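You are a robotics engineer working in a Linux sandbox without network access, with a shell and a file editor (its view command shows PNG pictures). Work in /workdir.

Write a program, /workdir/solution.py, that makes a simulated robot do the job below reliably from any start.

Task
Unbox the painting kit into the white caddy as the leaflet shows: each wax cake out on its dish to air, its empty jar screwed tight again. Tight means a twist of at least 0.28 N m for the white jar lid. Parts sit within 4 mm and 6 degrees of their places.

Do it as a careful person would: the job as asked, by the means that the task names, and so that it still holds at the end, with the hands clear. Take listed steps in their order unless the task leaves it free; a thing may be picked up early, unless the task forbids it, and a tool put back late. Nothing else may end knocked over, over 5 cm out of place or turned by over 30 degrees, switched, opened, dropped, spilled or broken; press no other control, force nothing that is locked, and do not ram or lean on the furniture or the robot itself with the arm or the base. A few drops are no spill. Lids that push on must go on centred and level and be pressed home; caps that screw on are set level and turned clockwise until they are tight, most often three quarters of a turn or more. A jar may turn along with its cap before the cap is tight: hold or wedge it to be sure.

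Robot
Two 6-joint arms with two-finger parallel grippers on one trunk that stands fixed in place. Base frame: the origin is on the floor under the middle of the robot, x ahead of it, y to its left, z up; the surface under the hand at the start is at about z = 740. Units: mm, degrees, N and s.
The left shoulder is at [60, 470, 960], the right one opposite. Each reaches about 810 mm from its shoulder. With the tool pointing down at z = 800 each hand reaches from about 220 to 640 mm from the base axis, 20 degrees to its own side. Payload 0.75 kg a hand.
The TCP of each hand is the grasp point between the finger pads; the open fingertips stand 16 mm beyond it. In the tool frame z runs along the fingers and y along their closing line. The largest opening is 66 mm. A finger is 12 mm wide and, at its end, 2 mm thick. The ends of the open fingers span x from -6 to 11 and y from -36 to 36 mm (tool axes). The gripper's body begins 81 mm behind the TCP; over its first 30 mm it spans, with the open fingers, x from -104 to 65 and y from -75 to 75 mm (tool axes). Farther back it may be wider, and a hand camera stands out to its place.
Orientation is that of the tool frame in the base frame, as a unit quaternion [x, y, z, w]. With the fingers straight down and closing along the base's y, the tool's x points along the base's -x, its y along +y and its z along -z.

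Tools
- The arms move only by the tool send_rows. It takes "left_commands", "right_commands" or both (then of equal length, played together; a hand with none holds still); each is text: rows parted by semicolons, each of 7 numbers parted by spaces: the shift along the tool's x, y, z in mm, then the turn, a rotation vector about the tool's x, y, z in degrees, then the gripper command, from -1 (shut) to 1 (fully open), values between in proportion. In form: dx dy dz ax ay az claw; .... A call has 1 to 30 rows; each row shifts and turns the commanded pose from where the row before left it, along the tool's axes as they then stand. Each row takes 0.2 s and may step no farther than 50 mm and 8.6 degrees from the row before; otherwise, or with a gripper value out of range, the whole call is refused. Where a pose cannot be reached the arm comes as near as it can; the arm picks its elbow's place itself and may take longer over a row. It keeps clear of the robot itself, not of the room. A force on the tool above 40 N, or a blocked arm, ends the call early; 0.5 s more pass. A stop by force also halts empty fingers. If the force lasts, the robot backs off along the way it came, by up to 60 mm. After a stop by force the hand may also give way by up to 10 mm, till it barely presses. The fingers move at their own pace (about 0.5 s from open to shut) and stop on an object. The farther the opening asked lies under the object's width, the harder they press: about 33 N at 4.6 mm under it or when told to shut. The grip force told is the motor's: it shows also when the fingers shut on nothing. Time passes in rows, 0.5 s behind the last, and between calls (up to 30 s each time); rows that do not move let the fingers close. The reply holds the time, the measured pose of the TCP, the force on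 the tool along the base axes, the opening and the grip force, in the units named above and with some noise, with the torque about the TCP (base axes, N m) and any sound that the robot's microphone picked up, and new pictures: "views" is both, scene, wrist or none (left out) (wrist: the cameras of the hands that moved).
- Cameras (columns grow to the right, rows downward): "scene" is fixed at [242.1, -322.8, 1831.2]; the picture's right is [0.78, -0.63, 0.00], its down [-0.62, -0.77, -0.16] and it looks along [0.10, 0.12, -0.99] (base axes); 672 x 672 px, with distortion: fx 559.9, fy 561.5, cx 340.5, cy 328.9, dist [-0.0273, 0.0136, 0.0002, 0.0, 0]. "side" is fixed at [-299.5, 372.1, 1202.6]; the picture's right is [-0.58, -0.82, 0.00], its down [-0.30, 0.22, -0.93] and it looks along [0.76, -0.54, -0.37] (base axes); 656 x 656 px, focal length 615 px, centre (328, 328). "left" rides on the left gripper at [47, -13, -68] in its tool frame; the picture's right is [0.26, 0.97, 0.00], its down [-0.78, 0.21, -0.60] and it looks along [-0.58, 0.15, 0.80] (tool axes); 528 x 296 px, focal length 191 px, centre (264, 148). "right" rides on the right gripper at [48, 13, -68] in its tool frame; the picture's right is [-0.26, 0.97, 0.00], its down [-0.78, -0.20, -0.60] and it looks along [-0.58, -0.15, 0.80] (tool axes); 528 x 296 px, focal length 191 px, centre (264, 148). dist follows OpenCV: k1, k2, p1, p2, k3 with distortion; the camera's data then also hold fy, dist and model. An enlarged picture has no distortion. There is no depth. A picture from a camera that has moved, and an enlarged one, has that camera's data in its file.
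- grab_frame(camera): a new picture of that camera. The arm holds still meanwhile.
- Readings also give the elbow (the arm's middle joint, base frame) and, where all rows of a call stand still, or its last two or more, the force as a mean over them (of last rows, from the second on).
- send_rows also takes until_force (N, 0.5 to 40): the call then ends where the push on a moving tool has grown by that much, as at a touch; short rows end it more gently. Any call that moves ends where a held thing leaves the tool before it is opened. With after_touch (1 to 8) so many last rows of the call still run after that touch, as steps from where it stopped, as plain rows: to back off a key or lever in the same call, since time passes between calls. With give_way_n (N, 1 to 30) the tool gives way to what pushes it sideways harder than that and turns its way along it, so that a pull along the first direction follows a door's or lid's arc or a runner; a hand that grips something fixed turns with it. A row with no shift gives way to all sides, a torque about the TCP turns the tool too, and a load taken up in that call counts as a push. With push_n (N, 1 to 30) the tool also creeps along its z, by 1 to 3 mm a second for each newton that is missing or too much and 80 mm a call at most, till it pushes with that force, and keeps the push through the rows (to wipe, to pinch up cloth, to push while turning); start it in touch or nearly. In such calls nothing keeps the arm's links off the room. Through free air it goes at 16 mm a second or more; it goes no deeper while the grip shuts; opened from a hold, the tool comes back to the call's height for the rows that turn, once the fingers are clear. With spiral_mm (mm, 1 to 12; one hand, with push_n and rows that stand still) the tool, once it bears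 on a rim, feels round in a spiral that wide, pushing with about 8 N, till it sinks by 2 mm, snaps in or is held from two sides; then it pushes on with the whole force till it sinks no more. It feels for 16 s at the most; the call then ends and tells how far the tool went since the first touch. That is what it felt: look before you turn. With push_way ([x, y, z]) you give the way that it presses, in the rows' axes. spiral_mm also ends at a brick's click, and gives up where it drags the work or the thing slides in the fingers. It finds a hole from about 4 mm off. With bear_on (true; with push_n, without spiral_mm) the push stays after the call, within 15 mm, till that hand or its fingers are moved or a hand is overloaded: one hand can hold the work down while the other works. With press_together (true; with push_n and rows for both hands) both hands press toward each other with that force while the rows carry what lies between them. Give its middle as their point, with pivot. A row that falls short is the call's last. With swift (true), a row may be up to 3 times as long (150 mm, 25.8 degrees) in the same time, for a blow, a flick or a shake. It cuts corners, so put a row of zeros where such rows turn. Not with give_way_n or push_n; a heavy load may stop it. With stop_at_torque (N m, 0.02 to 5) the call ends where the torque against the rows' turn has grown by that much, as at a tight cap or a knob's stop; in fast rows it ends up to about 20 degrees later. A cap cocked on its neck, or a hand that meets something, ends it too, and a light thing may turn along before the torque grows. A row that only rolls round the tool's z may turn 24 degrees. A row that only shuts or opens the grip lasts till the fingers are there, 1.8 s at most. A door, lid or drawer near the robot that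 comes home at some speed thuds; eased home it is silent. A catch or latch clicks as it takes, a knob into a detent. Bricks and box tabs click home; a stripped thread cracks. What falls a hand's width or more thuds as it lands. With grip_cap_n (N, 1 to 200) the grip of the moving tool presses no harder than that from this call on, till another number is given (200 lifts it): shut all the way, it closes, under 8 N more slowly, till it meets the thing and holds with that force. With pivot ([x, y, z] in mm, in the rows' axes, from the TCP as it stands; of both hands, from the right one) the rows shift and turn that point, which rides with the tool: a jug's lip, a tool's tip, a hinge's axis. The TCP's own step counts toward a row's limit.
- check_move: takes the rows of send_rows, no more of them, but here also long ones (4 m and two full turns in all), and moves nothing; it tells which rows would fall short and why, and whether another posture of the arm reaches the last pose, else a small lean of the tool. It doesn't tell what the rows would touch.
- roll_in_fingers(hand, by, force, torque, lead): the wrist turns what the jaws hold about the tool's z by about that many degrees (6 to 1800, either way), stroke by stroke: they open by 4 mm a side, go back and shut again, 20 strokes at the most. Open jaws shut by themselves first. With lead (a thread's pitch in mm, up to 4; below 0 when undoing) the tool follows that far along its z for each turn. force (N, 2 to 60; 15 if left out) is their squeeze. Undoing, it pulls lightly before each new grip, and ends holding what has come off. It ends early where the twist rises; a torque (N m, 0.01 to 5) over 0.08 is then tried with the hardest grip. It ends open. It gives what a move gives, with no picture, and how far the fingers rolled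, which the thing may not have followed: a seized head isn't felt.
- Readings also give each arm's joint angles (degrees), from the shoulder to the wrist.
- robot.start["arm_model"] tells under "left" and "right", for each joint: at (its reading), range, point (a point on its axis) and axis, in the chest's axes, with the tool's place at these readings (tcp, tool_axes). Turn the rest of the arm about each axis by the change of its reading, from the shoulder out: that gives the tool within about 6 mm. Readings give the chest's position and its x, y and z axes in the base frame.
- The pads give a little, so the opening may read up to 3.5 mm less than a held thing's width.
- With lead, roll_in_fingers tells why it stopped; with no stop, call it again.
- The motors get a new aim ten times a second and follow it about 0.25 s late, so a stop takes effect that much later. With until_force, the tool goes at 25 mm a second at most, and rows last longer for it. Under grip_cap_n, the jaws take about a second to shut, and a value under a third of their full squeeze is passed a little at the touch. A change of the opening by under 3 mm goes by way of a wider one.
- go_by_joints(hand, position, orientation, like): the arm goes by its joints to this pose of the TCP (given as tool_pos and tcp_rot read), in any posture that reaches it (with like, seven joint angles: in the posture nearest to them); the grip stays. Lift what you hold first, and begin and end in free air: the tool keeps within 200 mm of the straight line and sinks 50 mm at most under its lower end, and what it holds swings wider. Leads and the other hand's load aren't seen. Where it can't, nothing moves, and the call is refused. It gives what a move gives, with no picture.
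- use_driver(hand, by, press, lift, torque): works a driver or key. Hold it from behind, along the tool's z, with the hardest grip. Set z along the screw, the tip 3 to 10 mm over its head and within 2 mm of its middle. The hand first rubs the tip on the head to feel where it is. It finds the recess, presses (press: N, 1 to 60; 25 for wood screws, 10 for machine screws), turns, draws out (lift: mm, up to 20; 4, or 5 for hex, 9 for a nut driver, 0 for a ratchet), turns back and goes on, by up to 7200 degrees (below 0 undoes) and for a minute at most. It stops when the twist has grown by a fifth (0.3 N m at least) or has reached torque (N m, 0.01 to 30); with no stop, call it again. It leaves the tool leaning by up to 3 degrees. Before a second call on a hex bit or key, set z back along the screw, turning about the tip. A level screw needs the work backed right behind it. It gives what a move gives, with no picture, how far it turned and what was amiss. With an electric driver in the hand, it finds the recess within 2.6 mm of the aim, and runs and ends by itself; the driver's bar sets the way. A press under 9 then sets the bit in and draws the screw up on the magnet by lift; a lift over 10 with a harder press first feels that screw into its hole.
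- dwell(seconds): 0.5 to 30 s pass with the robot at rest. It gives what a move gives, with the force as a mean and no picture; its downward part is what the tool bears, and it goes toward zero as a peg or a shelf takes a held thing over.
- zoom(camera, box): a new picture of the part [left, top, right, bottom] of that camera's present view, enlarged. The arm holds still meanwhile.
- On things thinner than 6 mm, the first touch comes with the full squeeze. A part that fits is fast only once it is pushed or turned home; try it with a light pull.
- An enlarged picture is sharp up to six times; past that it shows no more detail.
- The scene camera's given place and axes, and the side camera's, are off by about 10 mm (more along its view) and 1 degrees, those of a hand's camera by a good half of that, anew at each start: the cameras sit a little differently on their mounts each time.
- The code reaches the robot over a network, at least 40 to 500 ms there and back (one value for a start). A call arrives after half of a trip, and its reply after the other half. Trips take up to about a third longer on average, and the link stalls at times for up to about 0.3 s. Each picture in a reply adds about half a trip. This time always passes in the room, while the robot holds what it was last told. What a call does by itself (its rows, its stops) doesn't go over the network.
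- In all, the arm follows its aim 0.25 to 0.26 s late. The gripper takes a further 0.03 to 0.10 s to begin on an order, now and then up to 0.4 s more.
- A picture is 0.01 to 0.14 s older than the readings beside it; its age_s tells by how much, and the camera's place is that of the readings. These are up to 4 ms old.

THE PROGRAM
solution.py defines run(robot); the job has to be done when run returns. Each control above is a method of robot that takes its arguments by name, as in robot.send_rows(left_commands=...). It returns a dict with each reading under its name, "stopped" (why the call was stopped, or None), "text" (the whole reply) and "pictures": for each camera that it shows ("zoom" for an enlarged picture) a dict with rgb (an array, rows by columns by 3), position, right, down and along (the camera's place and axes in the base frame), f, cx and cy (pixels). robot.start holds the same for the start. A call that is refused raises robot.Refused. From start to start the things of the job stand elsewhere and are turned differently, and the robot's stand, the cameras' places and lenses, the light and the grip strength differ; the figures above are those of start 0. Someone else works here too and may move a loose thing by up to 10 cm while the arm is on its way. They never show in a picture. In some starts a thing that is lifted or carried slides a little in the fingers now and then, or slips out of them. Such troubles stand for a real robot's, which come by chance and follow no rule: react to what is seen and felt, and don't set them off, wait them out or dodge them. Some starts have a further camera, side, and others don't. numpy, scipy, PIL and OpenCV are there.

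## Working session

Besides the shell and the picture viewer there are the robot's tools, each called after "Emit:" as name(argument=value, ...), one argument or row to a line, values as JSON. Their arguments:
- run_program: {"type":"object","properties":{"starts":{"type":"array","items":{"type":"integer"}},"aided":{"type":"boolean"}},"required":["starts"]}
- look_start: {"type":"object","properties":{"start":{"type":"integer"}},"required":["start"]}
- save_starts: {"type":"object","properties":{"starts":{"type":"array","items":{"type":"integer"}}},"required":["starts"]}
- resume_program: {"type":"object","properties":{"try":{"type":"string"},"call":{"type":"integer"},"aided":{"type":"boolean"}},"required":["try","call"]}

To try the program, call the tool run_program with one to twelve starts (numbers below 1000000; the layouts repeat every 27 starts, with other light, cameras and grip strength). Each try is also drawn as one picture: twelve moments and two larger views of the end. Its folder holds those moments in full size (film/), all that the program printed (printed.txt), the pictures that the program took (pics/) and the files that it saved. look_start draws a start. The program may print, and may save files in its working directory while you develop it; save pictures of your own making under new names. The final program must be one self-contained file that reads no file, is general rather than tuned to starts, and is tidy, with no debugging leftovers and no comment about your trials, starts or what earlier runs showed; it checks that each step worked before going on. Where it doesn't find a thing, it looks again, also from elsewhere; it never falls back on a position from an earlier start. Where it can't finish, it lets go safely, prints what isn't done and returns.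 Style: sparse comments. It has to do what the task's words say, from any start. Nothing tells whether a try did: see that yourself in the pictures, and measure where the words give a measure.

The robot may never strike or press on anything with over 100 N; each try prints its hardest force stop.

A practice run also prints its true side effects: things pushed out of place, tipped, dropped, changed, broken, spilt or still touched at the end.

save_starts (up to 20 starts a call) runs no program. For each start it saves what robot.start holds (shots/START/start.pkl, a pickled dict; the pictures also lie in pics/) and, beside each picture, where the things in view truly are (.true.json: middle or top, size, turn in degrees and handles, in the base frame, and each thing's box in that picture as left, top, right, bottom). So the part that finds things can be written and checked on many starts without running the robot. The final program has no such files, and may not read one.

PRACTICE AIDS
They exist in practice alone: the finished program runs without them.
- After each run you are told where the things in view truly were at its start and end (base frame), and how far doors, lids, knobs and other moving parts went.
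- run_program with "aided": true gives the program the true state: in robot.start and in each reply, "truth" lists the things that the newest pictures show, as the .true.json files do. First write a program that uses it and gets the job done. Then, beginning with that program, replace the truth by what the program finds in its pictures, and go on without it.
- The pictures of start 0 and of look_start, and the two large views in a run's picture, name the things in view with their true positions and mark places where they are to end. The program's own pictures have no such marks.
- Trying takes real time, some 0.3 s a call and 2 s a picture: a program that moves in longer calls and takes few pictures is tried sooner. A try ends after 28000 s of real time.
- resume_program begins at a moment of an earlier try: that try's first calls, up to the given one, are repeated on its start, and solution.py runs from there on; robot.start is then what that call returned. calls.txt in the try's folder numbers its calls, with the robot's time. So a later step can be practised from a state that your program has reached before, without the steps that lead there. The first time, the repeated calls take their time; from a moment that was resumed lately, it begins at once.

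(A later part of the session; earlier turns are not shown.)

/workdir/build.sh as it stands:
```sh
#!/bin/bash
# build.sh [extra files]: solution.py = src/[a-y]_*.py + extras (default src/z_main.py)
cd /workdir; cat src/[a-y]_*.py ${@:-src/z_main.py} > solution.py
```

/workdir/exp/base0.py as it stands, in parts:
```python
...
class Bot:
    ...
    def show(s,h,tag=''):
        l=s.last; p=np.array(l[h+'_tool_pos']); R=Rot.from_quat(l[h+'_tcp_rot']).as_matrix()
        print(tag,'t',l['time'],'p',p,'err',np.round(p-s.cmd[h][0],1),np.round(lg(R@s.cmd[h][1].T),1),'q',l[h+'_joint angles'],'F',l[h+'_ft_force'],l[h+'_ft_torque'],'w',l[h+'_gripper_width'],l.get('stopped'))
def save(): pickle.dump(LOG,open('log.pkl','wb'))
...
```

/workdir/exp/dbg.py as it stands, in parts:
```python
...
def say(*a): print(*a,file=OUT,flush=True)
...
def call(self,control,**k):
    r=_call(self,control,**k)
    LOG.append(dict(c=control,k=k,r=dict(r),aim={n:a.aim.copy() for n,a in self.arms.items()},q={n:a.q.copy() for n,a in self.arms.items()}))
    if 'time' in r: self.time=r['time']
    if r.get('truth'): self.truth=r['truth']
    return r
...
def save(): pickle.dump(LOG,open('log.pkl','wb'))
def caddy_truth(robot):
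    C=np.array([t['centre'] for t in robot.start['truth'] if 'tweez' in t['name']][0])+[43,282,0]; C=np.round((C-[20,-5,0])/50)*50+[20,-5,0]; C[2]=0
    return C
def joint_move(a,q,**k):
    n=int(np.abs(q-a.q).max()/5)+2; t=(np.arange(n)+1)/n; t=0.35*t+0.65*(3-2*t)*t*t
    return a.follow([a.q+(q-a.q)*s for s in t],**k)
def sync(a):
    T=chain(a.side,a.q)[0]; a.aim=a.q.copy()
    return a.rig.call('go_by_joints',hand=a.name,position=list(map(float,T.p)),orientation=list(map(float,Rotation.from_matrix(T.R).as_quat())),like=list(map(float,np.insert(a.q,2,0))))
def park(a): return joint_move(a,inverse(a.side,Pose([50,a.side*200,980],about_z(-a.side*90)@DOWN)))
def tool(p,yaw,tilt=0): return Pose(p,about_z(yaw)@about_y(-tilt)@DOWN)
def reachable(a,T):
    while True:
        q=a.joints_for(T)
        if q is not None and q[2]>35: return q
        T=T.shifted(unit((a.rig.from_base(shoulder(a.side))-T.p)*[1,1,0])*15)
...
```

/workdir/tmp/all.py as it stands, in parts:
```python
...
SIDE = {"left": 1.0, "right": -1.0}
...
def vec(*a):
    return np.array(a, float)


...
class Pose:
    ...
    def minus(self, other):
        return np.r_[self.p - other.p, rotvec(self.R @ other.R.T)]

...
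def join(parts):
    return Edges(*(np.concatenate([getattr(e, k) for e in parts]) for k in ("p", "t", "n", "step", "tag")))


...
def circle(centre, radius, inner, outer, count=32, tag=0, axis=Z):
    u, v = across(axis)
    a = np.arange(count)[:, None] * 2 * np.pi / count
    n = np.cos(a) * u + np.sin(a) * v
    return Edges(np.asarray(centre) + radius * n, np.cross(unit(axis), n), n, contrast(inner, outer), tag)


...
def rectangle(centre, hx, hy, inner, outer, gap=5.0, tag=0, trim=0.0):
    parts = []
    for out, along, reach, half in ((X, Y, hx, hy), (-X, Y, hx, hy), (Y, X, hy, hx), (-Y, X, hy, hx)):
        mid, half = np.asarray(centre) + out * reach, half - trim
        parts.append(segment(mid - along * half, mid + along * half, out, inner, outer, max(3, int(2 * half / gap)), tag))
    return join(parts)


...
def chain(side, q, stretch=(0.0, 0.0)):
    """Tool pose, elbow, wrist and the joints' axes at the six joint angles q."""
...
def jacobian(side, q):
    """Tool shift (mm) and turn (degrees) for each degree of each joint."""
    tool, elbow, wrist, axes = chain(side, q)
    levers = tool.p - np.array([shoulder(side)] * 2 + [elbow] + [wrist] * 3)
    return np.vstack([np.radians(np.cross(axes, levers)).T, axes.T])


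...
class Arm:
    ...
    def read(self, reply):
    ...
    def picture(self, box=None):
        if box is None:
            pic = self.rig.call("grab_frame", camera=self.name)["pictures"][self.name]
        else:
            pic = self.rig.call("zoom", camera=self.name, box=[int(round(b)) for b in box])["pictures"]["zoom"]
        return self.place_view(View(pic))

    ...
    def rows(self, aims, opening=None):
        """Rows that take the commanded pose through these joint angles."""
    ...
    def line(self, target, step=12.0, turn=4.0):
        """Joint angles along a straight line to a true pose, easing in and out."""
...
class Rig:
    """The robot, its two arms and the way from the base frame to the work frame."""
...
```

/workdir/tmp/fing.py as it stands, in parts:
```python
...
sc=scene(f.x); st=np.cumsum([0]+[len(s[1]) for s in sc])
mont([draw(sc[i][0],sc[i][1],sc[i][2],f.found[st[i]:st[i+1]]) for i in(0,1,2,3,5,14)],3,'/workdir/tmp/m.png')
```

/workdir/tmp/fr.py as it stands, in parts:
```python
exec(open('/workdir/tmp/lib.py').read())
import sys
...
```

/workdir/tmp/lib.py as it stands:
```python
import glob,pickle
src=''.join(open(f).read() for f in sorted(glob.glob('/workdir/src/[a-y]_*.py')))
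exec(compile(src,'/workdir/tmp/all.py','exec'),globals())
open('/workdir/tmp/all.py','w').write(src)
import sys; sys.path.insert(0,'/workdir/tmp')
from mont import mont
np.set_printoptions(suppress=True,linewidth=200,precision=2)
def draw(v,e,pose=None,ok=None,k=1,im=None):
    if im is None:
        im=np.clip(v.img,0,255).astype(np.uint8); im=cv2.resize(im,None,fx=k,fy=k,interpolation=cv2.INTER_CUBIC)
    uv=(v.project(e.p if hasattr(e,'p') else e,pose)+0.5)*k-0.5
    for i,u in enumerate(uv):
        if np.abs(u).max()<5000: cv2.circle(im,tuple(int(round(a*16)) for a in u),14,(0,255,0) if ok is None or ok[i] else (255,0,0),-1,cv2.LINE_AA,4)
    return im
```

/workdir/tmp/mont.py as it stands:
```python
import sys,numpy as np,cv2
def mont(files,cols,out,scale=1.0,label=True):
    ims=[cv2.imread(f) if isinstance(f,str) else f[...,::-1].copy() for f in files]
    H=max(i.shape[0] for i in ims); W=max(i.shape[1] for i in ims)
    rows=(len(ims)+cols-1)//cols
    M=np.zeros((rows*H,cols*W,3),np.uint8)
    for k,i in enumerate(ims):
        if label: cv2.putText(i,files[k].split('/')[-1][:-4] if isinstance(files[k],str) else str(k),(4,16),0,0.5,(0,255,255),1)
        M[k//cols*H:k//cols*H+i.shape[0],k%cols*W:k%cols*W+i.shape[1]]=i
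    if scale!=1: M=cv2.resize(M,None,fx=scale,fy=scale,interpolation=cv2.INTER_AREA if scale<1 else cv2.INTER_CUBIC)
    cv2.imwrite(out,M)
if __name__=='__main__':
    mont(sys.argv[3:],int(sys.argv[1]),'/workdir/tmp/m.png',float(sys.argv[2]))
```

```bash
cd /workdir && cat > exp/e5.py <<'E'
def raw(a,aims,opening=None,**k):
    return a.rig.call('send_rows',**{a.name+'_commands':';'.join(a.rows(aims,opening))},**k)
def run(robot):
  try:
    rig=Rig(robot); C=caddy_truth(robot); rig.from_base=Pose(-C); rig.time=0
    L,R=rig.arms['left'],rig.arms['right']
    for a in (L,R): sync(a)
    park(R); a=L
    joint_move(a,reachable(a,tool([-70,100,900],-30,0)))
    def show(tag,q0,a0): say(tag,round(rig.time,1),'cmd',(a.aim-a0).round(2),'q',(a.q-q0).round(2),'lead',(a.aim-a.q).round(2),'F',a.force)
    q0,a0=a.q.copy(),a.aim.copy()
    for i in range(4): raw(a,[a.aim]); show('zero',q0,a0)
    for i in range(2): a.picture(); show('pic',q0,a0); raw(a,[a.aim]); show('zero',q0,a0)
    for i in range(2): a.picture((144,70,384,204)); show('zoom',q0,a0); raw(a,[a.aim]); show('zero',q0,a0)
    for w in (40,66,40,66): raw(a,[a.aim],w); show('grip',q0,a0)
    for i in range(2): rig.call('dwell',seconds=5); show('dwell',q0,a0)
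    for j in (2,1):
        q0,a0=a.q.copy(),a.aim.copy()
        for s in (1,-1):
            for i in range(16): raw(a,[a.aim+s*0.2*np.eye(6)[j]]); show(f'j{j}',q0,a0)
    q0,a0=a.q.copy(),a.aim.copy()
    for s in (1,-1):
        for i in range(12): raw(a,[a.aim+s*0.1*vec(1,0,0,1,1,1)]); show(f'rest',q0,a0)
    q0,a0=a.q.copy(),a.aim.copy()
    for n,d in ((10,2),(10,1),(5,1),(2,1),(1,1),(1,1),(10,-2),(10,-1),(5,-1),(2,-1),(1,-1),(1,-1),(10,2),(10,-2),(10,2),(10,-2)):
        b=a.aim.copy(); raw(a,[b+vec(1,1,1,1,1,1)*d*(k+1)/n for k in range(n)]); show(f'ramp{n},{d}',q0,a0)
  finally: save()
E
./build.sh exp/dbg.py exp/e5.py
```

```text
(no output)
```

Emit:
run_program(
  starts=[0],
  aided=true,
)

```text
start 0: the program ran to its end; ended at 146 s after 126 calls; force stops 0; side effects: none; picture: runs/010_start0/film.png
truly, at the start (base frame, mm): wax jar middle [391.0, 209.0, 767.0], turned -45.0 degrees; pink wax cake middle [365.0, 175.0, 758.0], turned -90.0 degrees; lilac sorting tray middle [423.0, 80.0, 761.0], turned -116.0 degrees; pink placing pen middle [427.0, -382.0, 778.0], turned 90.0 degrees; pink drill tube middle [551.0, -584.0, 767.0], turned 128.0 degrees; wax jar middle [339.0, 264.0, 754.0], turned -142.0 degrees; blue wax cake middle [365.0, 79.0, 758.0], turned -90.0 degrees; lilac sorting tray middle [521.0, 135.0, 761.0], turned -79.0 degrees; blue placing pen middle [427.0, -492.0, 778.0], turned 90.0 degrees; blue drill tube middle [478.0, -346.0, 780.0], turned 7.0 degrees; guarded tweezers middle [427.0, -437.0, 774.0], turned 90.0 degrees; white jar lid middle [391.0, 209.0, 778.0], turned -45.0 degrees; white jar lid middle [339.0, 264.0, 765.0], turned -142.0 degrees; white desk caddy middle [470.0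, -155.0, 775.0], turned -90.0 degrees; unboxing project board middle [445.0, -155.0, 744.0], turned -90.0 degrees; purple kit carton middle [445.0, 127.0, 759.0], turned -90.0 degrees
truly, at the end (base frame, mm): wax jar middle [391.0, 209.0, 767.0], turned -45.0 degrees; pink wax cake middle [365.0, 175.0, 758.0], turned -90.0 degrees; lilac sorting tray middle [423.0, 80.0, 761.0], turned -116.0 degrees; pink placing pen middle [427.0, -382.0, 778.0], turned 90.0 degrees; pink drill tube middle [551.0, -584.0, 767.0], turned 128.0 degrees; wax jar middle [339.0, 264.0, 754.0], turned -142.0 degrees; blue wax cake middle [365.0, 79.0, 758.0], turned -90.0 degrees; lilac sorting tray middle [521.0, 135.0, 761.0], turned -79.0 degrees; blue placing pen middle [427.0, -492.0, 778.0], turned 90.0 degrees; blue drill tube middle [478.0, -346.0, 780.0], turned 7.0 degrees; guarded tweezers middle [427.0, -437.0, 774.0], turned 90.0 degrees; white jar lid middle [391.0, 209.0, 778.0], turned -45.0 degrees; white jar lid middle [339.0, 264.0, 765.0], turned -142.0 degrees; purple kit carton middle [445.0, 127.0, 759.0], turned -90.0 degrees; unboxing project board middle [445.0, -155.0, 744.0], turned -90.0 degrees; white desk caddy middle [470.0, -155.0, 775.0], turned -90.0 degrees
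```

```bash
cd /workdir && cat runs/010_start0/out.txt | tr -s ' ' | cut -c1-190
```

```text
zero 9.3 cmd [0. 0. 0. 0. 0. 0.] q [-0.02 0.2 -0.28 -0.05 -0.21 -0.01] lead [-0.06 -0.22 -1.17 -0.17 0.39 -0.2 ] F [-5.3 7.2 -0.2]
zero 10.2 cmd [0. 0. 0. 0. 0. 0.] q [-0. 0.4 -0.59 -0.23 0.07 0. ] lead [-0.08 -0.43 -0.86 0.01 0.1 -0.22] F [-5.2 7.8 -1.6]
zero 11.2 cmd [0. 0. 0. 0. 0. 0.] q [-0.01 0.43 -0.63 -0.23 0.08 0. ] lead [-0.07 -0.45 -0.82 0.01 0.1 -0.22] F [-4.5 6.8 -0.7]
zero 12.1 cmd [0. 0. 0. 0. 0. 0.] q [-0.01 0.45 -0.68 -0.23 0.11 -0. ] lead [-0.07 -0.48 -0.77 0.01 0.07 -0.22] F [-5. 7.9 -1.4]
pic 12.1 cmd [0. 0. 0. 0. 0. 0.] q [-0.01 0.45 -0.68 -0.23 0.11 -0. ] lead [-0.07 -0.48 -0.77 0.01 0.07 -0.22] F [-5. 7.9 -1.4]
zero 13.3 cmd [0. 0. 0. 0. 0. 0.] q [-0.01 0.47 -0.72 -0.23 0.14 -0. ] lead [-0.07 -0.5 -0.73 0.01 0.03 -0.22] F [-4.5 6.6 -1.2]
pic 13.3 cmd [0. 0. 0. 0. 0. 0.] q [-0.01 0.47 -0.72 -0.23 0.14 -0. ] lead [-0.07 -0.5 -0.73 0.01 0.03 -0.22] F [-4.5 6.6 -1.2]
zero 14.6 cmd [0. 0. 0. 0. 0. 0.] q [-0.01 0.47 -0.71 -0.23 0.15 0. ] lead [-0.07 -0.49 -0.74 0.01 0.03 -0.22] F [-4.3 5.9 -0.4]
zoom 14.6 cmd [0. 0. 0. 0. 0. 0.] q [-0.01 0.47 -0.71 -0.23 0.15 0. ] lead [-0.07 -0.49 -0.74 0.01 0.03 -0.22] F [-4.3 5.9 -0.4]
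zero 15.8 cmd [0. 0. 0. 0. 0. 0.] q [-0.01 0.47 -0.72 -0.23 0.14 -0. ] lead [-0.07 -0.5 -0.73 0.01 0.03 -0.22] F [-4.2 6.1 -1. ]
zoom 15.8 cmd [0. 0. 0. 0. 0. 0.] q [-0.01 0.47 -0.72 -0.23 0.14 -0. ] lead [-0.07 -0.5 -0.73 0.01 0.03 -0.22] F [-4.2 6.1 -1. ]
zero 17.0 cmd [0. 0. 0. 0. 0. 0.] q [-0.01 0.51 -0.79 -0.23 0.2 -0. ] lead [-0.07 -0.53 -0.66 0.01 -0.02 -0.22] F [-3.1 5. -0.2]
grip 18.1 cmd [0. 0. 0. 0. 0. 0.] q [-0.01 0.52 -0.79 -0.23 0.19 -0. ] lead [-0.07 -0.54 -0.66 0.01 -0.01 -0.22] F [-2.7 3.9 -0.7]
grip 19.2 cmd [0. 0. 0. 0. 0. 0.] q [-0.02 0.52 -0.8 -0.23 0.19 -0.01] lead [-0.06 -0.55 -0.65 0.01 -0.01 -0.21] F [-3. 5.2 1.2]
grip 20.3 cmd [0. 0. 0. 0. 0. 0.] q [-0.02 0.53 -0.79 -0.23 0.18 -0.01] lead [-0.06 -0.56 -0.66 0.01 -0. -0.21] F [-3.3 4.6 0.1]
grip 21.4 cmd [0. 0. 0. 0. 0. 0.] q [-0.02 0.53 -0.79 -0.22 0.18 -0.04] lead [-0.06 -0.56 -0.66 0.01 -0. -0.17] F [-2.7 4. -0.7]
dwell 27.1 cmd [0. 0. 0. 0. 0. 0.] q [-0.08 0.63 -0.93 -0.15 0.27 -0.08] lead [ 0. -0.66 -0.52 -0.07 -0.09 -0.13] F [-3. 2.8 0.4]
dwell 32.8 cmd [0. 0. 0. 0. 0. 0.] q [-0.09 0.66 -0.93 -0.15 0.25 -0.09] lead [ 0.01 -0.69 -0.52 -0.07 -0.07 -0.13] F [-1.3 1.5 -0.3]
j2 33.7 cmd [0. 0. 0.2 0. 0. 0. ] q [ 0. 0.04 -0.06 0. 0.05 -0. ] lead [ 0.01 -0.73 -0.26 -0.07 -0.11 -0.13] F [-0.7 0.7 0.5]
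j2 34.6 cmd [0. 0. 0.4 0. 0. 0. ] q [ 0.01 0.1 0.39 -0. -0.37 0.01] lead [ 0. -0.79 -0.51 -0.06 0.3 -0.14] F [ 2.9 -4.3 2.3]
j2 35.5 cmd [0. 0. 0.6 0. 0. 0. ] q [ 0.02 0.08 0.38 -0.23 -0.27 0.02] lead [-0.01 -0.77 -0.3 0.17 0.21 -0.15] F [-1.4 3.1 -0.2]
j2 36.4 cmd [0. 0. 0.8 0. 0. 0. ] q [-0.01 0.09 0.43 -0.06 0.14 -0. ] lead [ 0.01 -0.77 -0.16 -0.01 -0.2 -0.13] F [-4.1 6.5 -1.1]
j2 37.4 cmd [0. 0. 1. 0. 0. 0.] q [-0. 0.09 0.42 -0.06 0.13 0. ] lead [ 0.01 -0.78 0.06 -0.01 -0.2 -0.13] F [ 1.5 -2. 0.8]
j2 38.3 cmd [0. 0. 1.2 0. 0. 0. ] q [-0.02 0.14 1.15 -0.02 -0.3 -0.01] lead [ 0.02 -0.82 -0.47 -0.05 0.24 -0.12] F [-0.5 0.3 -0.9]
j2 39.3 cmd [0. 0. 1.4 0. 0. 0. ] q [-0.04 0.11 1.54 0.05 -0.31 -0.03] lead [ 0.05 -0.8 -0.67 -0.12 0.24 -0.1 ] F [ 3.2 -5. 1.2]
j2 40.2 cmd [0. 0. 1.6 0. 0. 0. ] q [-0.01 0.13 1.82 -0.01 -0.11 -0. ] lead [ 0.01 -0.82 -0.74 -0.05 0.05 -0.13] F [ 2.1 -5.9 0.6]
j2 41.2 cmd [0. 0. 1.8 0. 0. 0. ] q [-0.02 0.17 2.42 -0.02 -0.56 -0.01] lead [ 0.03 -0.85 -1.14 -0.04 0.49 -0.12] F [ 3.3 -4.9 0.2]
j2 42.1 cmd [0. 0. 2. 0. 0. 0.] q [-0.02 0.16 2.42 -0.02 -0.59 -0.01] lead [ 0.02 -0.85 -0.94 -0.04 0.52 -0.12] F [ 1.7 -1. -0.4]
j2 43.0 cmd [0. 0. 2.2 0. 0. 0. ] q [ 0. 0.11 2.53 -0.03 -0.28 0.01] lead [ 0.01 -0.8 -0.85 -0.04 0.22 -0.14] F [-2.3 2.6 -0.9]
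j2 43.9 cmd [0. 0. 2.4 0. 0. 0. ] q [ 0.01 0.15 2.62 -0.03 -0.38 0.01] lead [-0. -0.83 -0.74 -0.04 0.32 -0.14] F [ 3.5 -5. 1.5]
j2 44.8 cmd [0. 0. 2.6 0. 0. 0. ] q [ 0.02 0.13 2.67 -0.03 -0.32 0.02] lead [-0.01 -0.81 -0.6 -0.04 0.25 -0.15] F [-1. 2.6 0.8]
j2 45.8 cmd [0. 0. 2.8 0. 0. 0. ] q [ 0.01 0.18 2.98 0.01 -0.27 0.01] lead [ 0. -0.86 -0.7 -0.07 0.21 -0.14] F [ 3.4 -5.7 1.4]
j2 46.7 cmd [0. 0. 3. 0. 0. 0.] q [-0. 0.16 2.98 0.05 0.01 0. ] lead [ 0.01 -0.85 -0.5 -0.12 -0.08 -0.13] F [-0.3 0.9 0.5]
j2 47.6 cmd [0. 0. 3.2 0. 0. 0. ] q [-0. 0.17 2.98 0.05 0.01 0. ] lead [ 0.01 -0.86 -0.31 -0.12 -0.07 -0.13] F [ 0.8 -1. 0.7]
j2 48.5 cmd [0. 0. 3. 0. 0. 0.] q [-0.01 0.16 3. 0.05 0.01 -0. ] lead [ 0.01 -0.85 -0.52 -0.11 -0.08 -0.13] F [-1. -0.8 1. ]
j2 49.4 cmd [0. 0. 2.8 0. 0. 0. ] q [-0.01 0.16 3. 0.05 0.01 -0. ] lead [ 0.01 -0.85 -0.72 -0.11 -0.08 -0.13] F [-2.3 1.6 -0.1]
j2 50.3 cmd [0. 0. 2.6 0. 0. 0. ] q [0.02 0.14 2.42 0.02 0.2 0.02] lead [-0.01 -0.83 -0.35 -0.08 -0.26 -0.15] F [-4.6 7.7 -1.1]
j2 51.2 cmd [0. 0. 2.4 0. 0. 0. ] q [0.02 0.17 2.38 0.02 0.2 0.02] lead [-0.01 -0.86 -0.5 -0.08 -0.27 -0.15] F [ 0.3 -0.3 0.9]
j2 52.1 cmd [0. 0. 2.2 0. 0. 0. ] q [-0.01 0.22 1.62 0.02 0.45 -0.01] lead [ 0.02 -0.91 0.06 -0.08 -0.51 -0.12] F [-5.2 7.5 -0.5]
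j2 53.1 cmd [0. 0. 2. 0. 0. 0.] q [ 0. 0.26 1.44 -0.01 0.22 0.01] lead [ 0. -0.94 0.04 -0.05 -0.29 -0.14] F [ 2.2 -2.8 0.6]
j2 54.0 cmd [0. 0. 1.8 0. 0. 0. ] q [ 0. 0.26 1.44 -0.01 0.21 0.01] lead [ 0. -0.95 -0.16 -0.05 -0.28 -0.14] F [-2.6 3.3 -0.3]
j2 54.9 cmd [0. 0. 1.6 0. 0. 0. ] q [-0.01 0.27 1.26 -0.01 0.36 -0. ] lead [ 0.01 -0.95 -0.18 -0.05 -0.42 -0.13] F [-0.2 1.3 0.2]
j2 55.8 cmd [0. 0. 1.4 0. 0. 0. ] q [-0.01 0.26 1.27 -0.01 0.31 -0. ] lead [ 0.02 -0.95 -0.39 -0.05 -0.38 -0.13] F [-2.2 3.9 0. ]
j2 56.7 cmd [0. 0. 1.2 0. 0. 0. ] q [-0.01 0.3 1.07 0. -0.02 -0.01] lead [ 0.02 -0.99 -0.39 -0.07 -0.05 -0.12] F [ 3.6 -4.3 0.9]
j2 57.6 cmd [0. 0. 1. 0. 0. 0.] q [-0.01 0.3 1.06 0. -0.01 -0.01] lead [ 0.02 -0.98 -0.58 -0.07 -0.06 -0.12] F [-4. 6.5 -1. ]
j2 58.5 cmd [0. 0. 0.8 0. 0. 0. ] q [-0.02 0.28 0.2 0.01 0.49 -0.01] lead [ 0.03 -0.97 0.08 -0.08 -0.56 -0.12] F [-1.2 2.1 0. ]
j2 59.5 cmd [0. 0. 0.6 0. 0. 0. ] q [-0.02 0.3 0.24 -0.03 0.2 -0.01] lead [ 0.03 -0.99 -0.16 -0.03 -0.27 -0.12] F [0.2 1. 2. ]
j2 60.4 cmd [0. 0. 0.4 0. 0. 0. ] q [-0.02 0.28 0.28 -0.03 0.14 -0.01] lead [ 0.03 -0.97 -0.4 -0.04 -0.21 -0.12] F [-3.8 7. -1.8]
j2 61.3 cmd [0. 0. 0.2 0. 0. 0. ] q [-0.02 0.29 0.07 -0. 0.25 -0.02] lead [ 0.03 -0.97 -0.39 -0.06 -0.32 -0.11] F [-2.1 2.7 -0.2]
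j2 62.4 cmd [0. 0. 0. 0. 0. 0.] q [ 0.01 0.32 -0.62 -0.04 0.42 0.01] lead [-0. -1. 0.1 -0.03 -0.48 -0.14] F [ 0.6 -0.6 1.2]
j1 63.3 cmd [0. 0.2 0. 0. 0. 0. ] q [-0.02 -0.01 0.62 -0. -0.59 -0.01] lead [ 0.01 -0.8 -0.53 -0.03 0.11 -0.13] F [ 2.6 -4.1 1. ]
j1 64.2 cmd [0. 0.4 0. 0. 0. 0. ] q [ 0.01 0.01 1.26 -0.05 -1.08 0.01] lead [-0.01 -0.61 -1.17 0.03 0.6 -0.15] F [ 3. -5.2 1.2]
j1 65.1 cmd [0. 0.6 0. 0. 0. 0. ] q [-0.01 -0. 1.13 0.03 -0.91 -0. ] lead [ 0.01 -0.4 -1.04 -0.05 0.43 -0.13] F [-4.2 5.5 -1.9]
j1 66.1 cmd [0. 0.8 0. 0. 0. 0. ] q [-0.02 0.64 0.21 -0.03 -0.2 -0.01] lead [ 0.02 -0.84 -0.12 -0. -0.28 -0.12] F [-5. 7.8 -1.5]
j1 67.0 cmd [0. 1. 0. 0. 0. 0.] q [-0.03 0.83 -0.13 -0.03 0.08 -0.02] lead [ 0.03 -0.83 0.22 0.01 -0.56 -0.12] F [-0.9 0.7 2.3]
j1 67.9 cmd [0. 1.2 0. 0. 0. 0. ] q [-0.01 0.86 0.38 -0.03 -0.42 -0. ] lead [ 0.01 -0.67 -0.28 0. -0.07 -0.13] F [ 1.7 -2.6 2. ]
j1 68.8 cmd [0. 1.4 0. 0. 0. 0. ] q [-0.03 0.85 0.83 -0.04 -0.86 -0.02] lead [ 0.03 -0.46 -0.74 0.01 0.38 -0.12] F [ 2.7 -2.7 1.6]
j1 69.8 cmd [0. 1.6 0. 0. 0. 0. ] q [ 0. 1.13 0.64 -0.13 -0.31 0.01] lead [-0.01 -0.54 -0.54 0.11 -0.18 -0.15] F [-6. 8.2 -1.2]
j1 70.7 cmd [0. 1.8 0. 0. 0. 0. ] q [-0.02 1.4 0.36 -0.08 -0.39 -0.01] lead [ 0.02 -0.6 -0.27 0.05 -0.09 -0.13] F [ 1.1 -1.5 1.8]
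j1 71.6 cmd [0. 2. 0. 0. 0. 0.] q [-0.01 1.6 0.54 0.03 -0.34 -0. ] lead [ 0.01 -0.61 -0.44 -0.05 -0.14 -0.13] F [-5. 7.4 -1.3]
j1 72.5 cmd [0. 2.2 0. 0. 0. 0. ] q [ 0.01 1.78 0.4 0.03 -0.43 0.01] lead [-0.01 -0.58 -0.31 -0.06 -0.05 -0.15] F [ 0.7 -2. 1.8]
j1 73.4 cmd [0. 2.4 0. 0. 0. 0. ] q [-0.02 2.09 0.38 0.06 -0.34 -0.01] lead [ 0.02 -0.69 -0.28 -0.09 -0.15 -0.12] F [-5. 7.3 -0.5]
j1 74.3 cmd [0. 2.6 0. 0. 0. 0. ] q [ 0.01 2.16 0.32 -0.02 -0.22 0.01] lead [-0.01 -0.57 -0.22 -0.01 -0.26 -0.15] F [0.1 1. 1.5]
j1 75.2 cmd [0. 2.8 0. 0. 0. 0. ] q [ 0.01 2.28 0.3 -0.02 -0.39 0.01] lead [-0.01 -0.49 -0.2 -0.01 -0.09 -0.15] F [ 1.6 -1.5 1.1]
j1 76.1 cmd [0. 3. 0. 0. 0. 0.] q [-0.02 2.62 0.58 0.01 -0.4 -0.01] lead [ 0.02 -0.62 -0.48 -0.03 -0.08 -0.13] F [-5.5 8.2 -0.7]
j1 77.0 cmd [0. 3.2 0. 0. 0. 0. ] q [-0. 2.67 0.43 -0.05 -0.25 0. ] lead [ 0. -0.47 -0.33 0.02 -0.23 -0.14] F [-0.6 0.4 0.6]
j1 78.0 cmd [0. 3. 0. 0. 0. 0.] q [-0. 2.65 0.47 -0.05 -0.29 0. ] lead [ 0. -0.66 -0.38 0.02 -0.19 -0.14] F [-2.5 2.5 0.4]
j1 78.9 cmd [0. 2.8 0. 0. 0. 0. ] q [ 0.01 2.76 0.21 -0.09 -0.32 0.02] lead [-0.01 -0.97 -0.12 0.06 -0.16 -0.15] F [ 1.9 -3.3 1.6]
j1 79.8 cmd [0. 2.6 0. 0. 0. 0. ] q [-0. 2.75 0.31 -0.04 -0.32 0. ] lead [ 0. -1.15 -0.21 0.01 -0.16 -0.14] F [-1.7 2.1 -0.7]
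j1 80.7 cmd [0. 2.4 0. 0. 0. 0. ] q [-0.01 2.79 0.15 -0.05 -0.13 0. ] lead [ 0.01 -1.4 -0.05 0.02 -0.35 -0.14] F [-0.9 0.9 -0.1]
j1 81.6 cmd [0. 2.2 0. 0. 0. 0. ] q [-0. 2.77 0.17 -0.05 -0.11 0. ] lead [ 0. -1.57 -0.08 0.02 -0.37 -0.14] F [-1.1 2.6 -1.6]
j1 82.5 cmd [0. 2. 0. 0. 0. 0.] q [-0.01 2.79 0.12 -0.05 -0.07 -0. ] lead [ 0.01 -1.79 -0.02 0.02 -0.41 -0.13] F [-0.4 1.4 -1.4]
j1 83.4 cmd [0. 1.8 0. 0. 0. 0. ] q [ 0. 2.73 -0.12 -0.13 0.13 0.01] lead [-0. -1.93 0.22 0.1 -0.61 -0.15] F [-2.8 4.7 -1.6]
j1 84.5 cmd [0. 1.6 0. 0. 0. 0. ] q [-0.02 2.72 0.11 -0.04 -0.15 -0.01] lead [ 0.02 -2.12 -0.01 0.02 -0.33 -0.13] F [ 7. -9.4 -1. ]
j1 85.5 cmd [0. 1.4 0. 0. 0. 0. ] q [-0.01 2.7 0.25 -0.13 -0.17 0. ] lead [ 0.01 -2.3 -0.15 0.1 -0.31 -0.14] F [ 3.2 -5.1 -1.3]
j1 86.5 cmd [0. 1.2 0. 0. 0. 0. ] q [-0.04 2.65 0.16 -0.05 -0.07 -0.02] lead [ 0.03 -2.46 -0.06 0.02 -0.41 -0.12] F [ 0.6 -0.6 -2.9]
j1 87.4 cmd [0. 1. 0. 0. 0. 0.] q [ 0.01 2.34 0.27 -0.07 -0.39 0.02] lead [-0.01 -2.34 -0.17 0.04 -0.09 -0.15] F [ 7.1 -9.5 1.1]
j1 88.3 cmd [0. 0.8 0. 0. 0. 0. ] q [ 0.02 2.29 0.31 -0.08 -0.3 0.02] lead [-0.02 -2.49 -0.22 0.05 -0.18 -0.16] F [ 2.3 -2.4 -2.6]
j1 89.2 cmd [0. 0.6 0. 0. 0. 0. ] q [-0.02 2.02 0.11 -0.07 -0.3 -0.01] lead [ 0.02 -2.43 -0.02 0.04 -0.19 -0.13] F [ 7.7 -10.9 -0.2]
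j1 90.1 cmd [0. 0.4 0. 0. 0. 0. ] q [-0. 1.94 0.22 -0.12 -0.27 0.01] lead [-0. -2.54 -0.12 0.09 -0.21 -0.15] F [ 1.7 -2.1 -2.6]
j1 91.0 cmd [0. 0.2 0. 0. 0. 0. ] q [ 0.03 1.93 -0.59 -0.11 0.38 0.02] lead [-0.03 -2.73 0.68 0.08 -0.86 -0.16] F [-0.3 0.5 -2.7]
j1 91.9 cmd [0. 0. 0. 0. 0. 0.] q [-0.01 1.47 -0.14 -0.04 -0.1 -0.01] lead [ 0.01 -2.47 0.24 0.01 -0.38 -0.13] F [ 7.3 -10.3 -0.1]
rest 92.8 cmd [0.1 0. 0. 0.1 0.1 0.1] q [ 0.02 -0.36 0.67 -0.01 -0.31 0.05] lead [ 0.1 -2.11 -0.43 0.13 0.04 -0.08] F [ 6.5 -10.4 -1.2]
rest 93.7 cmd [0.2 0. 0. 0.2 0.2 0.2] q [ 0.03 -0.47 0.08 0.08 0.42 0.05] lead [ 0.18 -2. 0.16 0.13 -0.6 0.02] F [-2.1 2.1 -1.9]
rest 94.7 cmd [0.3 0. 0. 0.3 0.3 0.3] q [ 0.13 -0.44 -0.02 0.1 0.44 0.24] lead [ 0.18 -2.04 0.26 0.22 -0.52 -0.07] F [ 3.7 -4.1 -1.5]
rest 95.6 cmd [0.4 0. 0. 0.4 0.4 0.4] q [ 0.31 -0.46 0.06 0.1 0.41 0.43] lead [ 0.1 -2.01 0.18 0.32 -0.39 -0.16] F [ 5.7 -9.7 0.6]
rest 96.5 cmd [0.5 0. 0. 0.5 0.5 0.5] q [ 0.4 -0.5 0.17 0.16 0.3 0.39] lead [ 0.12 -1.97 0.07 0.36 -0.18 -0.02] F [ 4.8 -7.1 -0.3]
rest 97.4 cmd [0.6 0. 0. 0.6 0.6 0.6] q [ 0.44 -0.51 0.15 0.5 0.62 0.52] lead [ 0.17 -1.97 0.09 0.12 -0.4 -0.05] F [-0.3 2.2 -2.5]
rest 98.3 cmd [0.7 0. 0. 0.7 0.7 0.7] q [ 0.51 -0.52 0.13 0.49 0.63 0.6 ] lead [ 0.21 -1.96 0.11 0.22 -0.31 -0.03] F [-0.3 1. -1.9]
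rest 99.2 cmd [0.8 0. 0. 0.8 0.8 0.8] q [ 0.69 -0.52 0.06 0.5 0.73 0.68] lead [ 0.12 -1.96 0.18 0.31 -0.31 -0.01] F [ 2.8 -4.2 -0.4]
rest 100.1 cmd [0.9 0. 0. 0.9 0.9 0.9] q [ 0.71 -0.53 0.08 0.75 0.81 0.69] lead [ 0.2 -1.94 0.16 0.16 -0.29 0.08] F [ 0.3 -0.3 -0.9]
rest 101.1 cmd [1. 0. 0. 1. 1. 1.] q [ 0.78 -0.56 0.1 0.83 0.8 0.84] lead [ 0.23 -1.91 0.14 0.19 -0.18 0.03] F [ 2.8 -4.5 -0.3]
rest 102.0 cmd [1.1 0. 0. 1.1 1.1 1.1] q [ 0.91 -0.58 0.5 0.86 0.82 0.88] lead [ 0.2 -1.89 -0.26 0.26 -0.1 0.09] F [ 6.1 -9.5 0.6]
rest 102.9 cmd [1.2 0. 0. 1.2 1.2 1.2] q [ 1.08 -0.56 0.44 0.87 0.79 1.06] lead [ 0.13 -1.91 -0.2 0.35 0.03 0.01] F [ 1.3 -2.2 -0.6]
rest 103.8 cmd [1.1 0. 0. 1.1 1.1 1.1] q [ 1.08 -0.57 0.41 0.9 0.8 1.06] lead [ 0.04 -1.9 -0.17 0.21 -0.08 -0.09] F [ 1.6 -1.5 -0.9]
rest 104.7 cmd [1. 0. 0. 1. 1. 1.] q [ 1.1 -0.59 0.42 0.85 0.78 1.07] lead [-0.09 -1.88 -0.18 0.16 -0.16 -0.2 ] F [ 3. -4.3 -0.4]
rest 105.6 cmd [0.9 0. 0. 0.9 0.9 0.9] q [ 1.1 -0.65 0.48 0.85 0.82 1.07] lead [-0.19 -1.83 -0.24 0.06 -0.3 -0.3 ] F [ 3.9 -6.8 -0.9]
rest 106.5 cmd [0.8 0. 0. 0.8 0.8 0.8] q [ 0.95 -0.67 0.5 0.85 0.81 0.91] lead [-0.13 -1.81 -0.26 -0.03 -0.39 -0.24] F [ 0.9 -1.7 -0.4]
rest 107.5 cmd [0.7 0. 0. 0.7 0.7 0.7] q [ 0.9 -0.71 0.35 0.69 0.49 0.88] lead [-0.18 -1.77 -0.11 0.03 -0.17 -0.31] F [ 4.3 -8. 0.1]
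rest 108.4 cmd [0.6 0. 0. 0.6 0.6 0.6] q [ 0.85 -0.71 0.36 0.68 0.5 0.81] lead [-0.23 -1.76 -0.12 -0.07 -0.28 -0.34] F [-0.4 -0.5 -0.1]
rest 109.3 cmd [0.5 0. 0. 0.5 0.5 0.5] q [ 0.65 -0.69 0.32 0.68 0.48 0.61] lead [-0.13 -1.78 -0.08 -0.16 -0.36 -0.24] F [ 1.8 -2.4 -0.6]
rest 110.3 cmd [0.4 0. 0. 0.4 0.4 0.4] q [ 0.56 -0.77 -0.08 0.68 0.61 0.45] lead [-0.15 -1.7 0.32 -0.27 -0.59 -0.18] F [ 2. -2.6 0.2]
rest 111.2 cmd [0.3 0. 0. 0.3 0.3 0.3] q [ 0.48 -0.76 0.01 0.61 0.41 0.43] lead [-0.16 -1.71 0.23 -0.3 -0.49 -0.26] F [ 3.3 -6.2 -0.5]
rest 112.1 cmd [0.2 0. 0. 0.2 0.2 0.2] q [ 0.31 -0.76 0.02 0.24 0.4 0.19] lead [-0.1 -1.71 0.22 -0.03 -0.58 -0.12] F [-0.4 0. 0.3]
rest 113.0 cmd [0.1 0. 0. 0.1 0.1 0.1] q [ 0.34 -0.76 -0.15 0.06 0.37 0.21] lead [-0.22 -1.72 0.39 0.05 -0.65 -0.24] F [-3.8 5.5 -1.6]
rest 114.0 cmd [0. 0. 0. 0. 0. 0.] q [ 0.22 -0.8 0.12 0. 0.07 0.1 ] lead [-0.2 -1.67 0.12 0.01 -0.44 -0.23] F [ 3.2 -3.9 0.1]
ramp10,2 116.7 cmd [2. 2. 2. 2. 2. 2.] q [1.59 0.4 2.89 1.91 1.02 1.68] lead [ 0.2 -0.08 -0.77 0.11 0.54 0.09] F [ 1.2 -0.1 1.8]
ramp10,1 119.4 cmd [3. 3. 3. 3. 3. 3.] q [2.52 2.01 3.35 3.06 2.81 2.71] lead [ 0.27 -0.68 -0.23 -0.05 -0.25 0.06] F [-5.4 8.6 0.4]
ramp5,1 121.1 cmd [4. 4. 4. 4. 4. 4.] q [3.62 2.49 4.93 3.94 2.97 3.65] lead [ 0.17 -0.16 -0.81 0.07 0.58 0.11] F [-1.3 2.8 1.6]
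ramp2,1 122.3 cmd [5. 5. 5. 5. 5. 5.] q [4.77 3.51 5.75 4.89 4.25 4.81] lead [ 0.02 -0.19 -0.63 0.12 0.31 -0.04] F [0.1 1.5 0.4]
ramp1,1 123.2 cmd [6. 6. 6. 6. 6. 6.] q [5.85 4.34 6.73 5.62 5.08 5.75] lead [-0.05 -0.01 -0.61 0.39 0.48 0.02] F [-0.6 0. 0.6]
ramp1,1 124.1 cmd [7. 7. 7. 7. 7. 7.] q [6.63 5.61 7.3 6.82 6.25 6.4 ] lead [ 0.16 -0.28 -0.18 0.19 0.31 0.37] F [-0.4 0.3 0.9]
ramp10,-2 126.9 cmd [5. 5. 5. 5. 5. 5.] q [5. 5.47 5.6 4.98 4.52 4.78] lead [-0.2 -2.14 -0.48 0.03 0.04 -0.01] F [ 5.3 -10.2 -2.4]
ramp10,-1 129.6 cmd [4. 4. 4. 4. 4. 4.] q [3.92 4.58 4.53 4.22 3.7 3.93] lead [-0.13 -2.26 -0.41 -0.21 -0.14 -0.17] F [-0.8 0.9 -2.7]
ramp5,-1 131.4 cmd [3. 3. 3. 3. 3. 3.] q [3.01 3.91 3.37 2.92 2.92 3.1 ] lead [-0.21 -2.58 -0.25 0.09 -0.36 -0.34] F [-0.1 -0.6 -3. ]
ramp2,-1 132.5 cmd [2. 2. 2. 2. 2. 2.] q [1.96 2.34 2.88 2.22 1.55 1.98] lead [-0.16 -2.02 -0.76 -0.21 0. -0.21] F [ 5.1 -9. -1.5]
ramp1,-1 133.4 cmd [1. 1. 1. 1. 1. 1.] q [0.76 1.49 2.37 1.36 0.61 0.93] lead [ 0.04 -2.16 -1.26 -0.35 -0.05 -0.16] F [ 2. -1.8 -3.1]
ramp1,-1 134.3 cmd [0. 0. 0. 0. 0. 0.] q [-0.12 0.52 1.35 0.2 -0.38 0.15] lead [-0.08 -2.19 -1.23 -0.19 -0.06 -0.38] F [ 2.2 -4.1 -1.5]
ramp10,2 137.2 cmd [2. 2. 2. 2. 2. 2.] q [1.63 0.58 2.69 1.76 1.21 1.75] lead [ 0.16 -0.25 -0.58 0.25 0.34 0.02] F [ 1.5 -0.7 1.4]
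ramp10,-2 139.9 cmd [0. 0. 0. 0. 0. 0.] q [ 0.07 0.68 -0.22 0.08 0.3 0.08] lead [-0.27 -2.35 0.34 -0.07 -0.74 -0.31] F [-1.4 2.1 -2.5]
ramp10,2 142.6 cmd [2. 2. 2. 2. 2. 2.] q [1.55 0.74 2.5 1.99 1.47 1.65] lead [ 0.24 -0.42 -0.38 0.02 0.09 0.11] F [ 1.9 -3. 1.7]
ramp10,-2 145.4 cmd [0. 0. 0. 0. 0. 0.] q [-0.06 0.6 -0.22 0.27 0.22 -0.08] lead [-0.15 -2.27 0.34 -0.26 -0.67 -0.15] F [-0.5 1. -1.5]
```

```bash
cd /workdir && cat > tmp/fr2.py <<'E'
exec(open('/workdir/tmp/lib.py').read())
import sys
import matplotlib; matplotlib.use('Agg'); import matplotlib.pyplot as plt
L=pickle.load(open(sys.argv[1],'rb')); n=sys.argv[2]; s=SIDE[n]
T=[];Ld=[];Q=[];A=[];E=[]
for i,e in enumerate(L[4:]):
    if e['c'] not in('send_rows','dwell'): continue
    q,a=e['q'][n],e['aim'][n]; r=e['r']
    J=jacobian(s,q); J=np.vstack([J[:3]*57.3/1000,J[3:]])
    T.append(J.T@np.r_[r[n+'_ft_force'],r[n+'_ft_torque']]); Ld.append(a-q); Q.append(q); A.append(a)
    E.append(chain(s,q)[0].minus(chain(s,a)[0]))
T,Ld,Q,A,E=map(np.array,(T,Ld,Q,A,E))
print(Q[0])
f,ax=plt.subplots(6,2,figsize=(16,13),width_ratios=[4,1])
for j in range(6):
    ax[j,0].plot(Q[:,j]-Q[0,j],'.-',label='q'); ax[j,0].plot(A[:,j]-Q[0,j],'-',label='aim'); b=ax[j,0].twinx(); b.plot(T[:,j],'g.-',lw=0.4)
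    ax[j,1].plot(Ld[:,j],T[:,j],'.')
plt.tight_layout(); plt.savefig('tmp/m.png',dpi=90)
E
python3 tmp/fr2.py runs/010_start0/log.pkl left
```

```text
Traceback (most recent call last):
  File "/workdir/tmp/fr2.py", line 3, in <module>
    import matplotlib; matplotlib.use('Agg'); import matplotlib.pyplot as plt
    ^^^^^^^^^^^^^^^^^
ModuleNotFoundError: No module named 'matplotlib'
```

View /workdir/tmp/m.png

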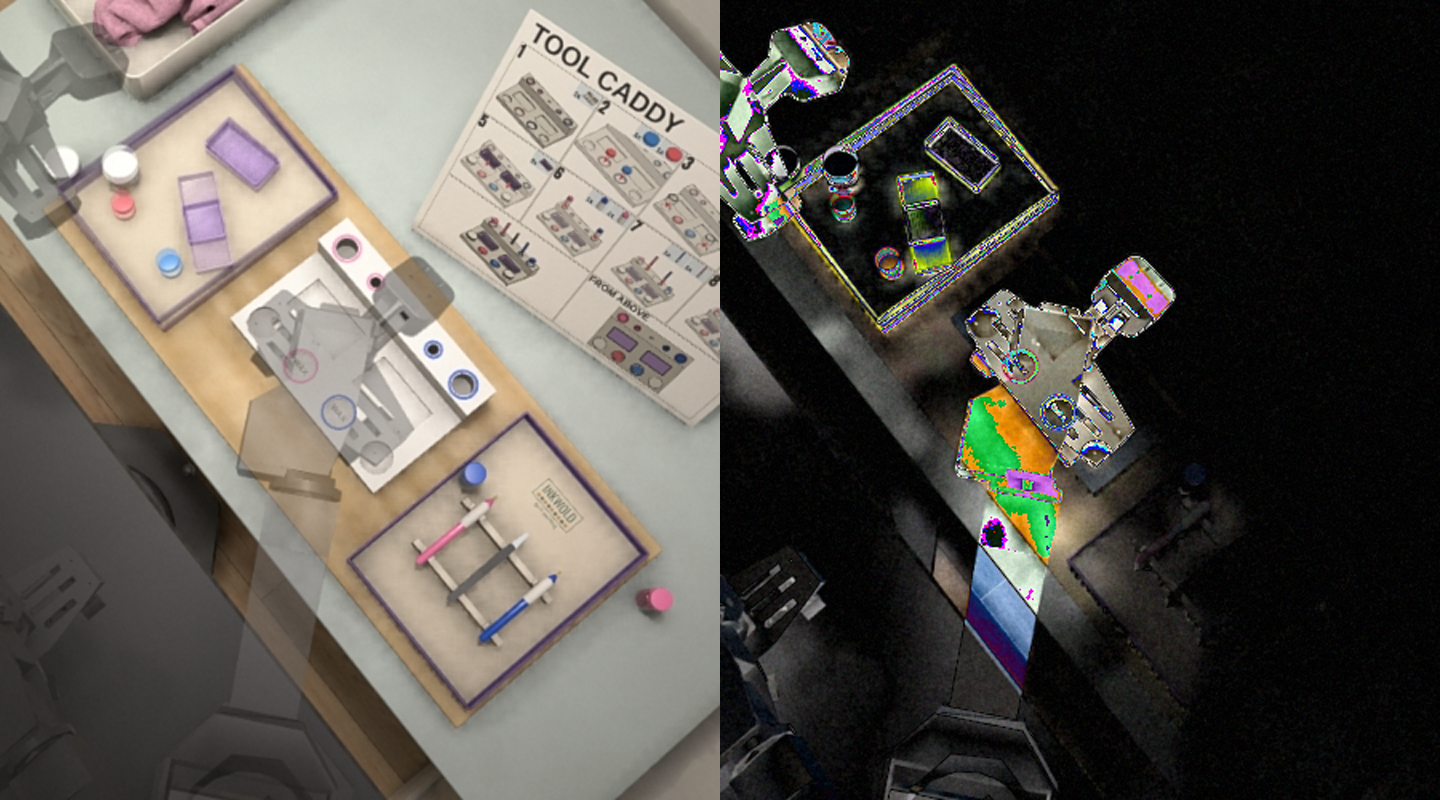

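```bash
cd /workdir && cat > tmp/plot.py <<'E'
import cv2,numpy as np
COL=[(200,60,0),(0,120,255),(0,160,0),(160,0,160),(0,0,0),(0,0,200)]
def plot(series,w=1000,h=170,title='',line=True):
    im=np.full((h,w,3),255,np.uint8)
    S=[(np.arange(len(s)),np.asarray(s)) if not isinstance(s,tuple) else s for s in series]
    xs=np.concatenate([s[0] for s in S]); ys=np.concatenate([s[1] for s in S])
    x0,x1,y0,y1=xs.min(),xs.max(),ys.min(),ys.max()
    f=lambda x,y:(int(8+(x-x0)/(x1-x0+1e-9)*(w-16)),int(h-8-(y-y0)/(y1-y0+1e-9)*(h-16)))
    cv2.line(im,f(x0,0),f(x1,0),(200,200,200))
    for (x,y),c in zip(S,COL):
        P=[f(a,b) for a,b in zip(x,y)]
        for p in P: cv2.circle(im,p,2,c,-1)
        if line: cv2.polylines(im,[np.array(P)],False,c,1,cv2.LINE_AA)
    cv2.putText(im,f'{title} x {x0:.2f}..{x1:.2f} y {y0:.2f}..{y1:.2f}',(4,12),0,0.42,(0,0,0),1,cv2.LINE_AA); cv2.rectangle(im,(0,0),(w-1,h-1),(0,0,0))
    return im
E
python3 - <<'E'
s=open('/workdir/tmp/fr2.py').read()
s=s.replace("import matplotlib; matplotlib.use('Agg'); import matplotlib.pyplot as plt","from plot import plot")
s=s[:s.index('f,ax=')]+'''
cv2.imwrite('tmp/m.png',np.vstack([np.hstack([plot([Ld[:,j]-Ld[:,j].mean(),T[:,j]/T[:,j].std()*Ld[:,j].std(),(Q[:,j]-Q[0,j])*0.2],1100,title=f'j{j}'),plot([(Ld[:,j],T[:,j])],300,line=False)]) for j in range(6)]))
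'''
open('/workdir/tmp/fr2.py','w').write(s)
E
python3 tmp/fr2.py runs/010_start0/log.pkl left
```

```text
[56.93 49.41 43.46 -0.13 87.14 27.13]
```

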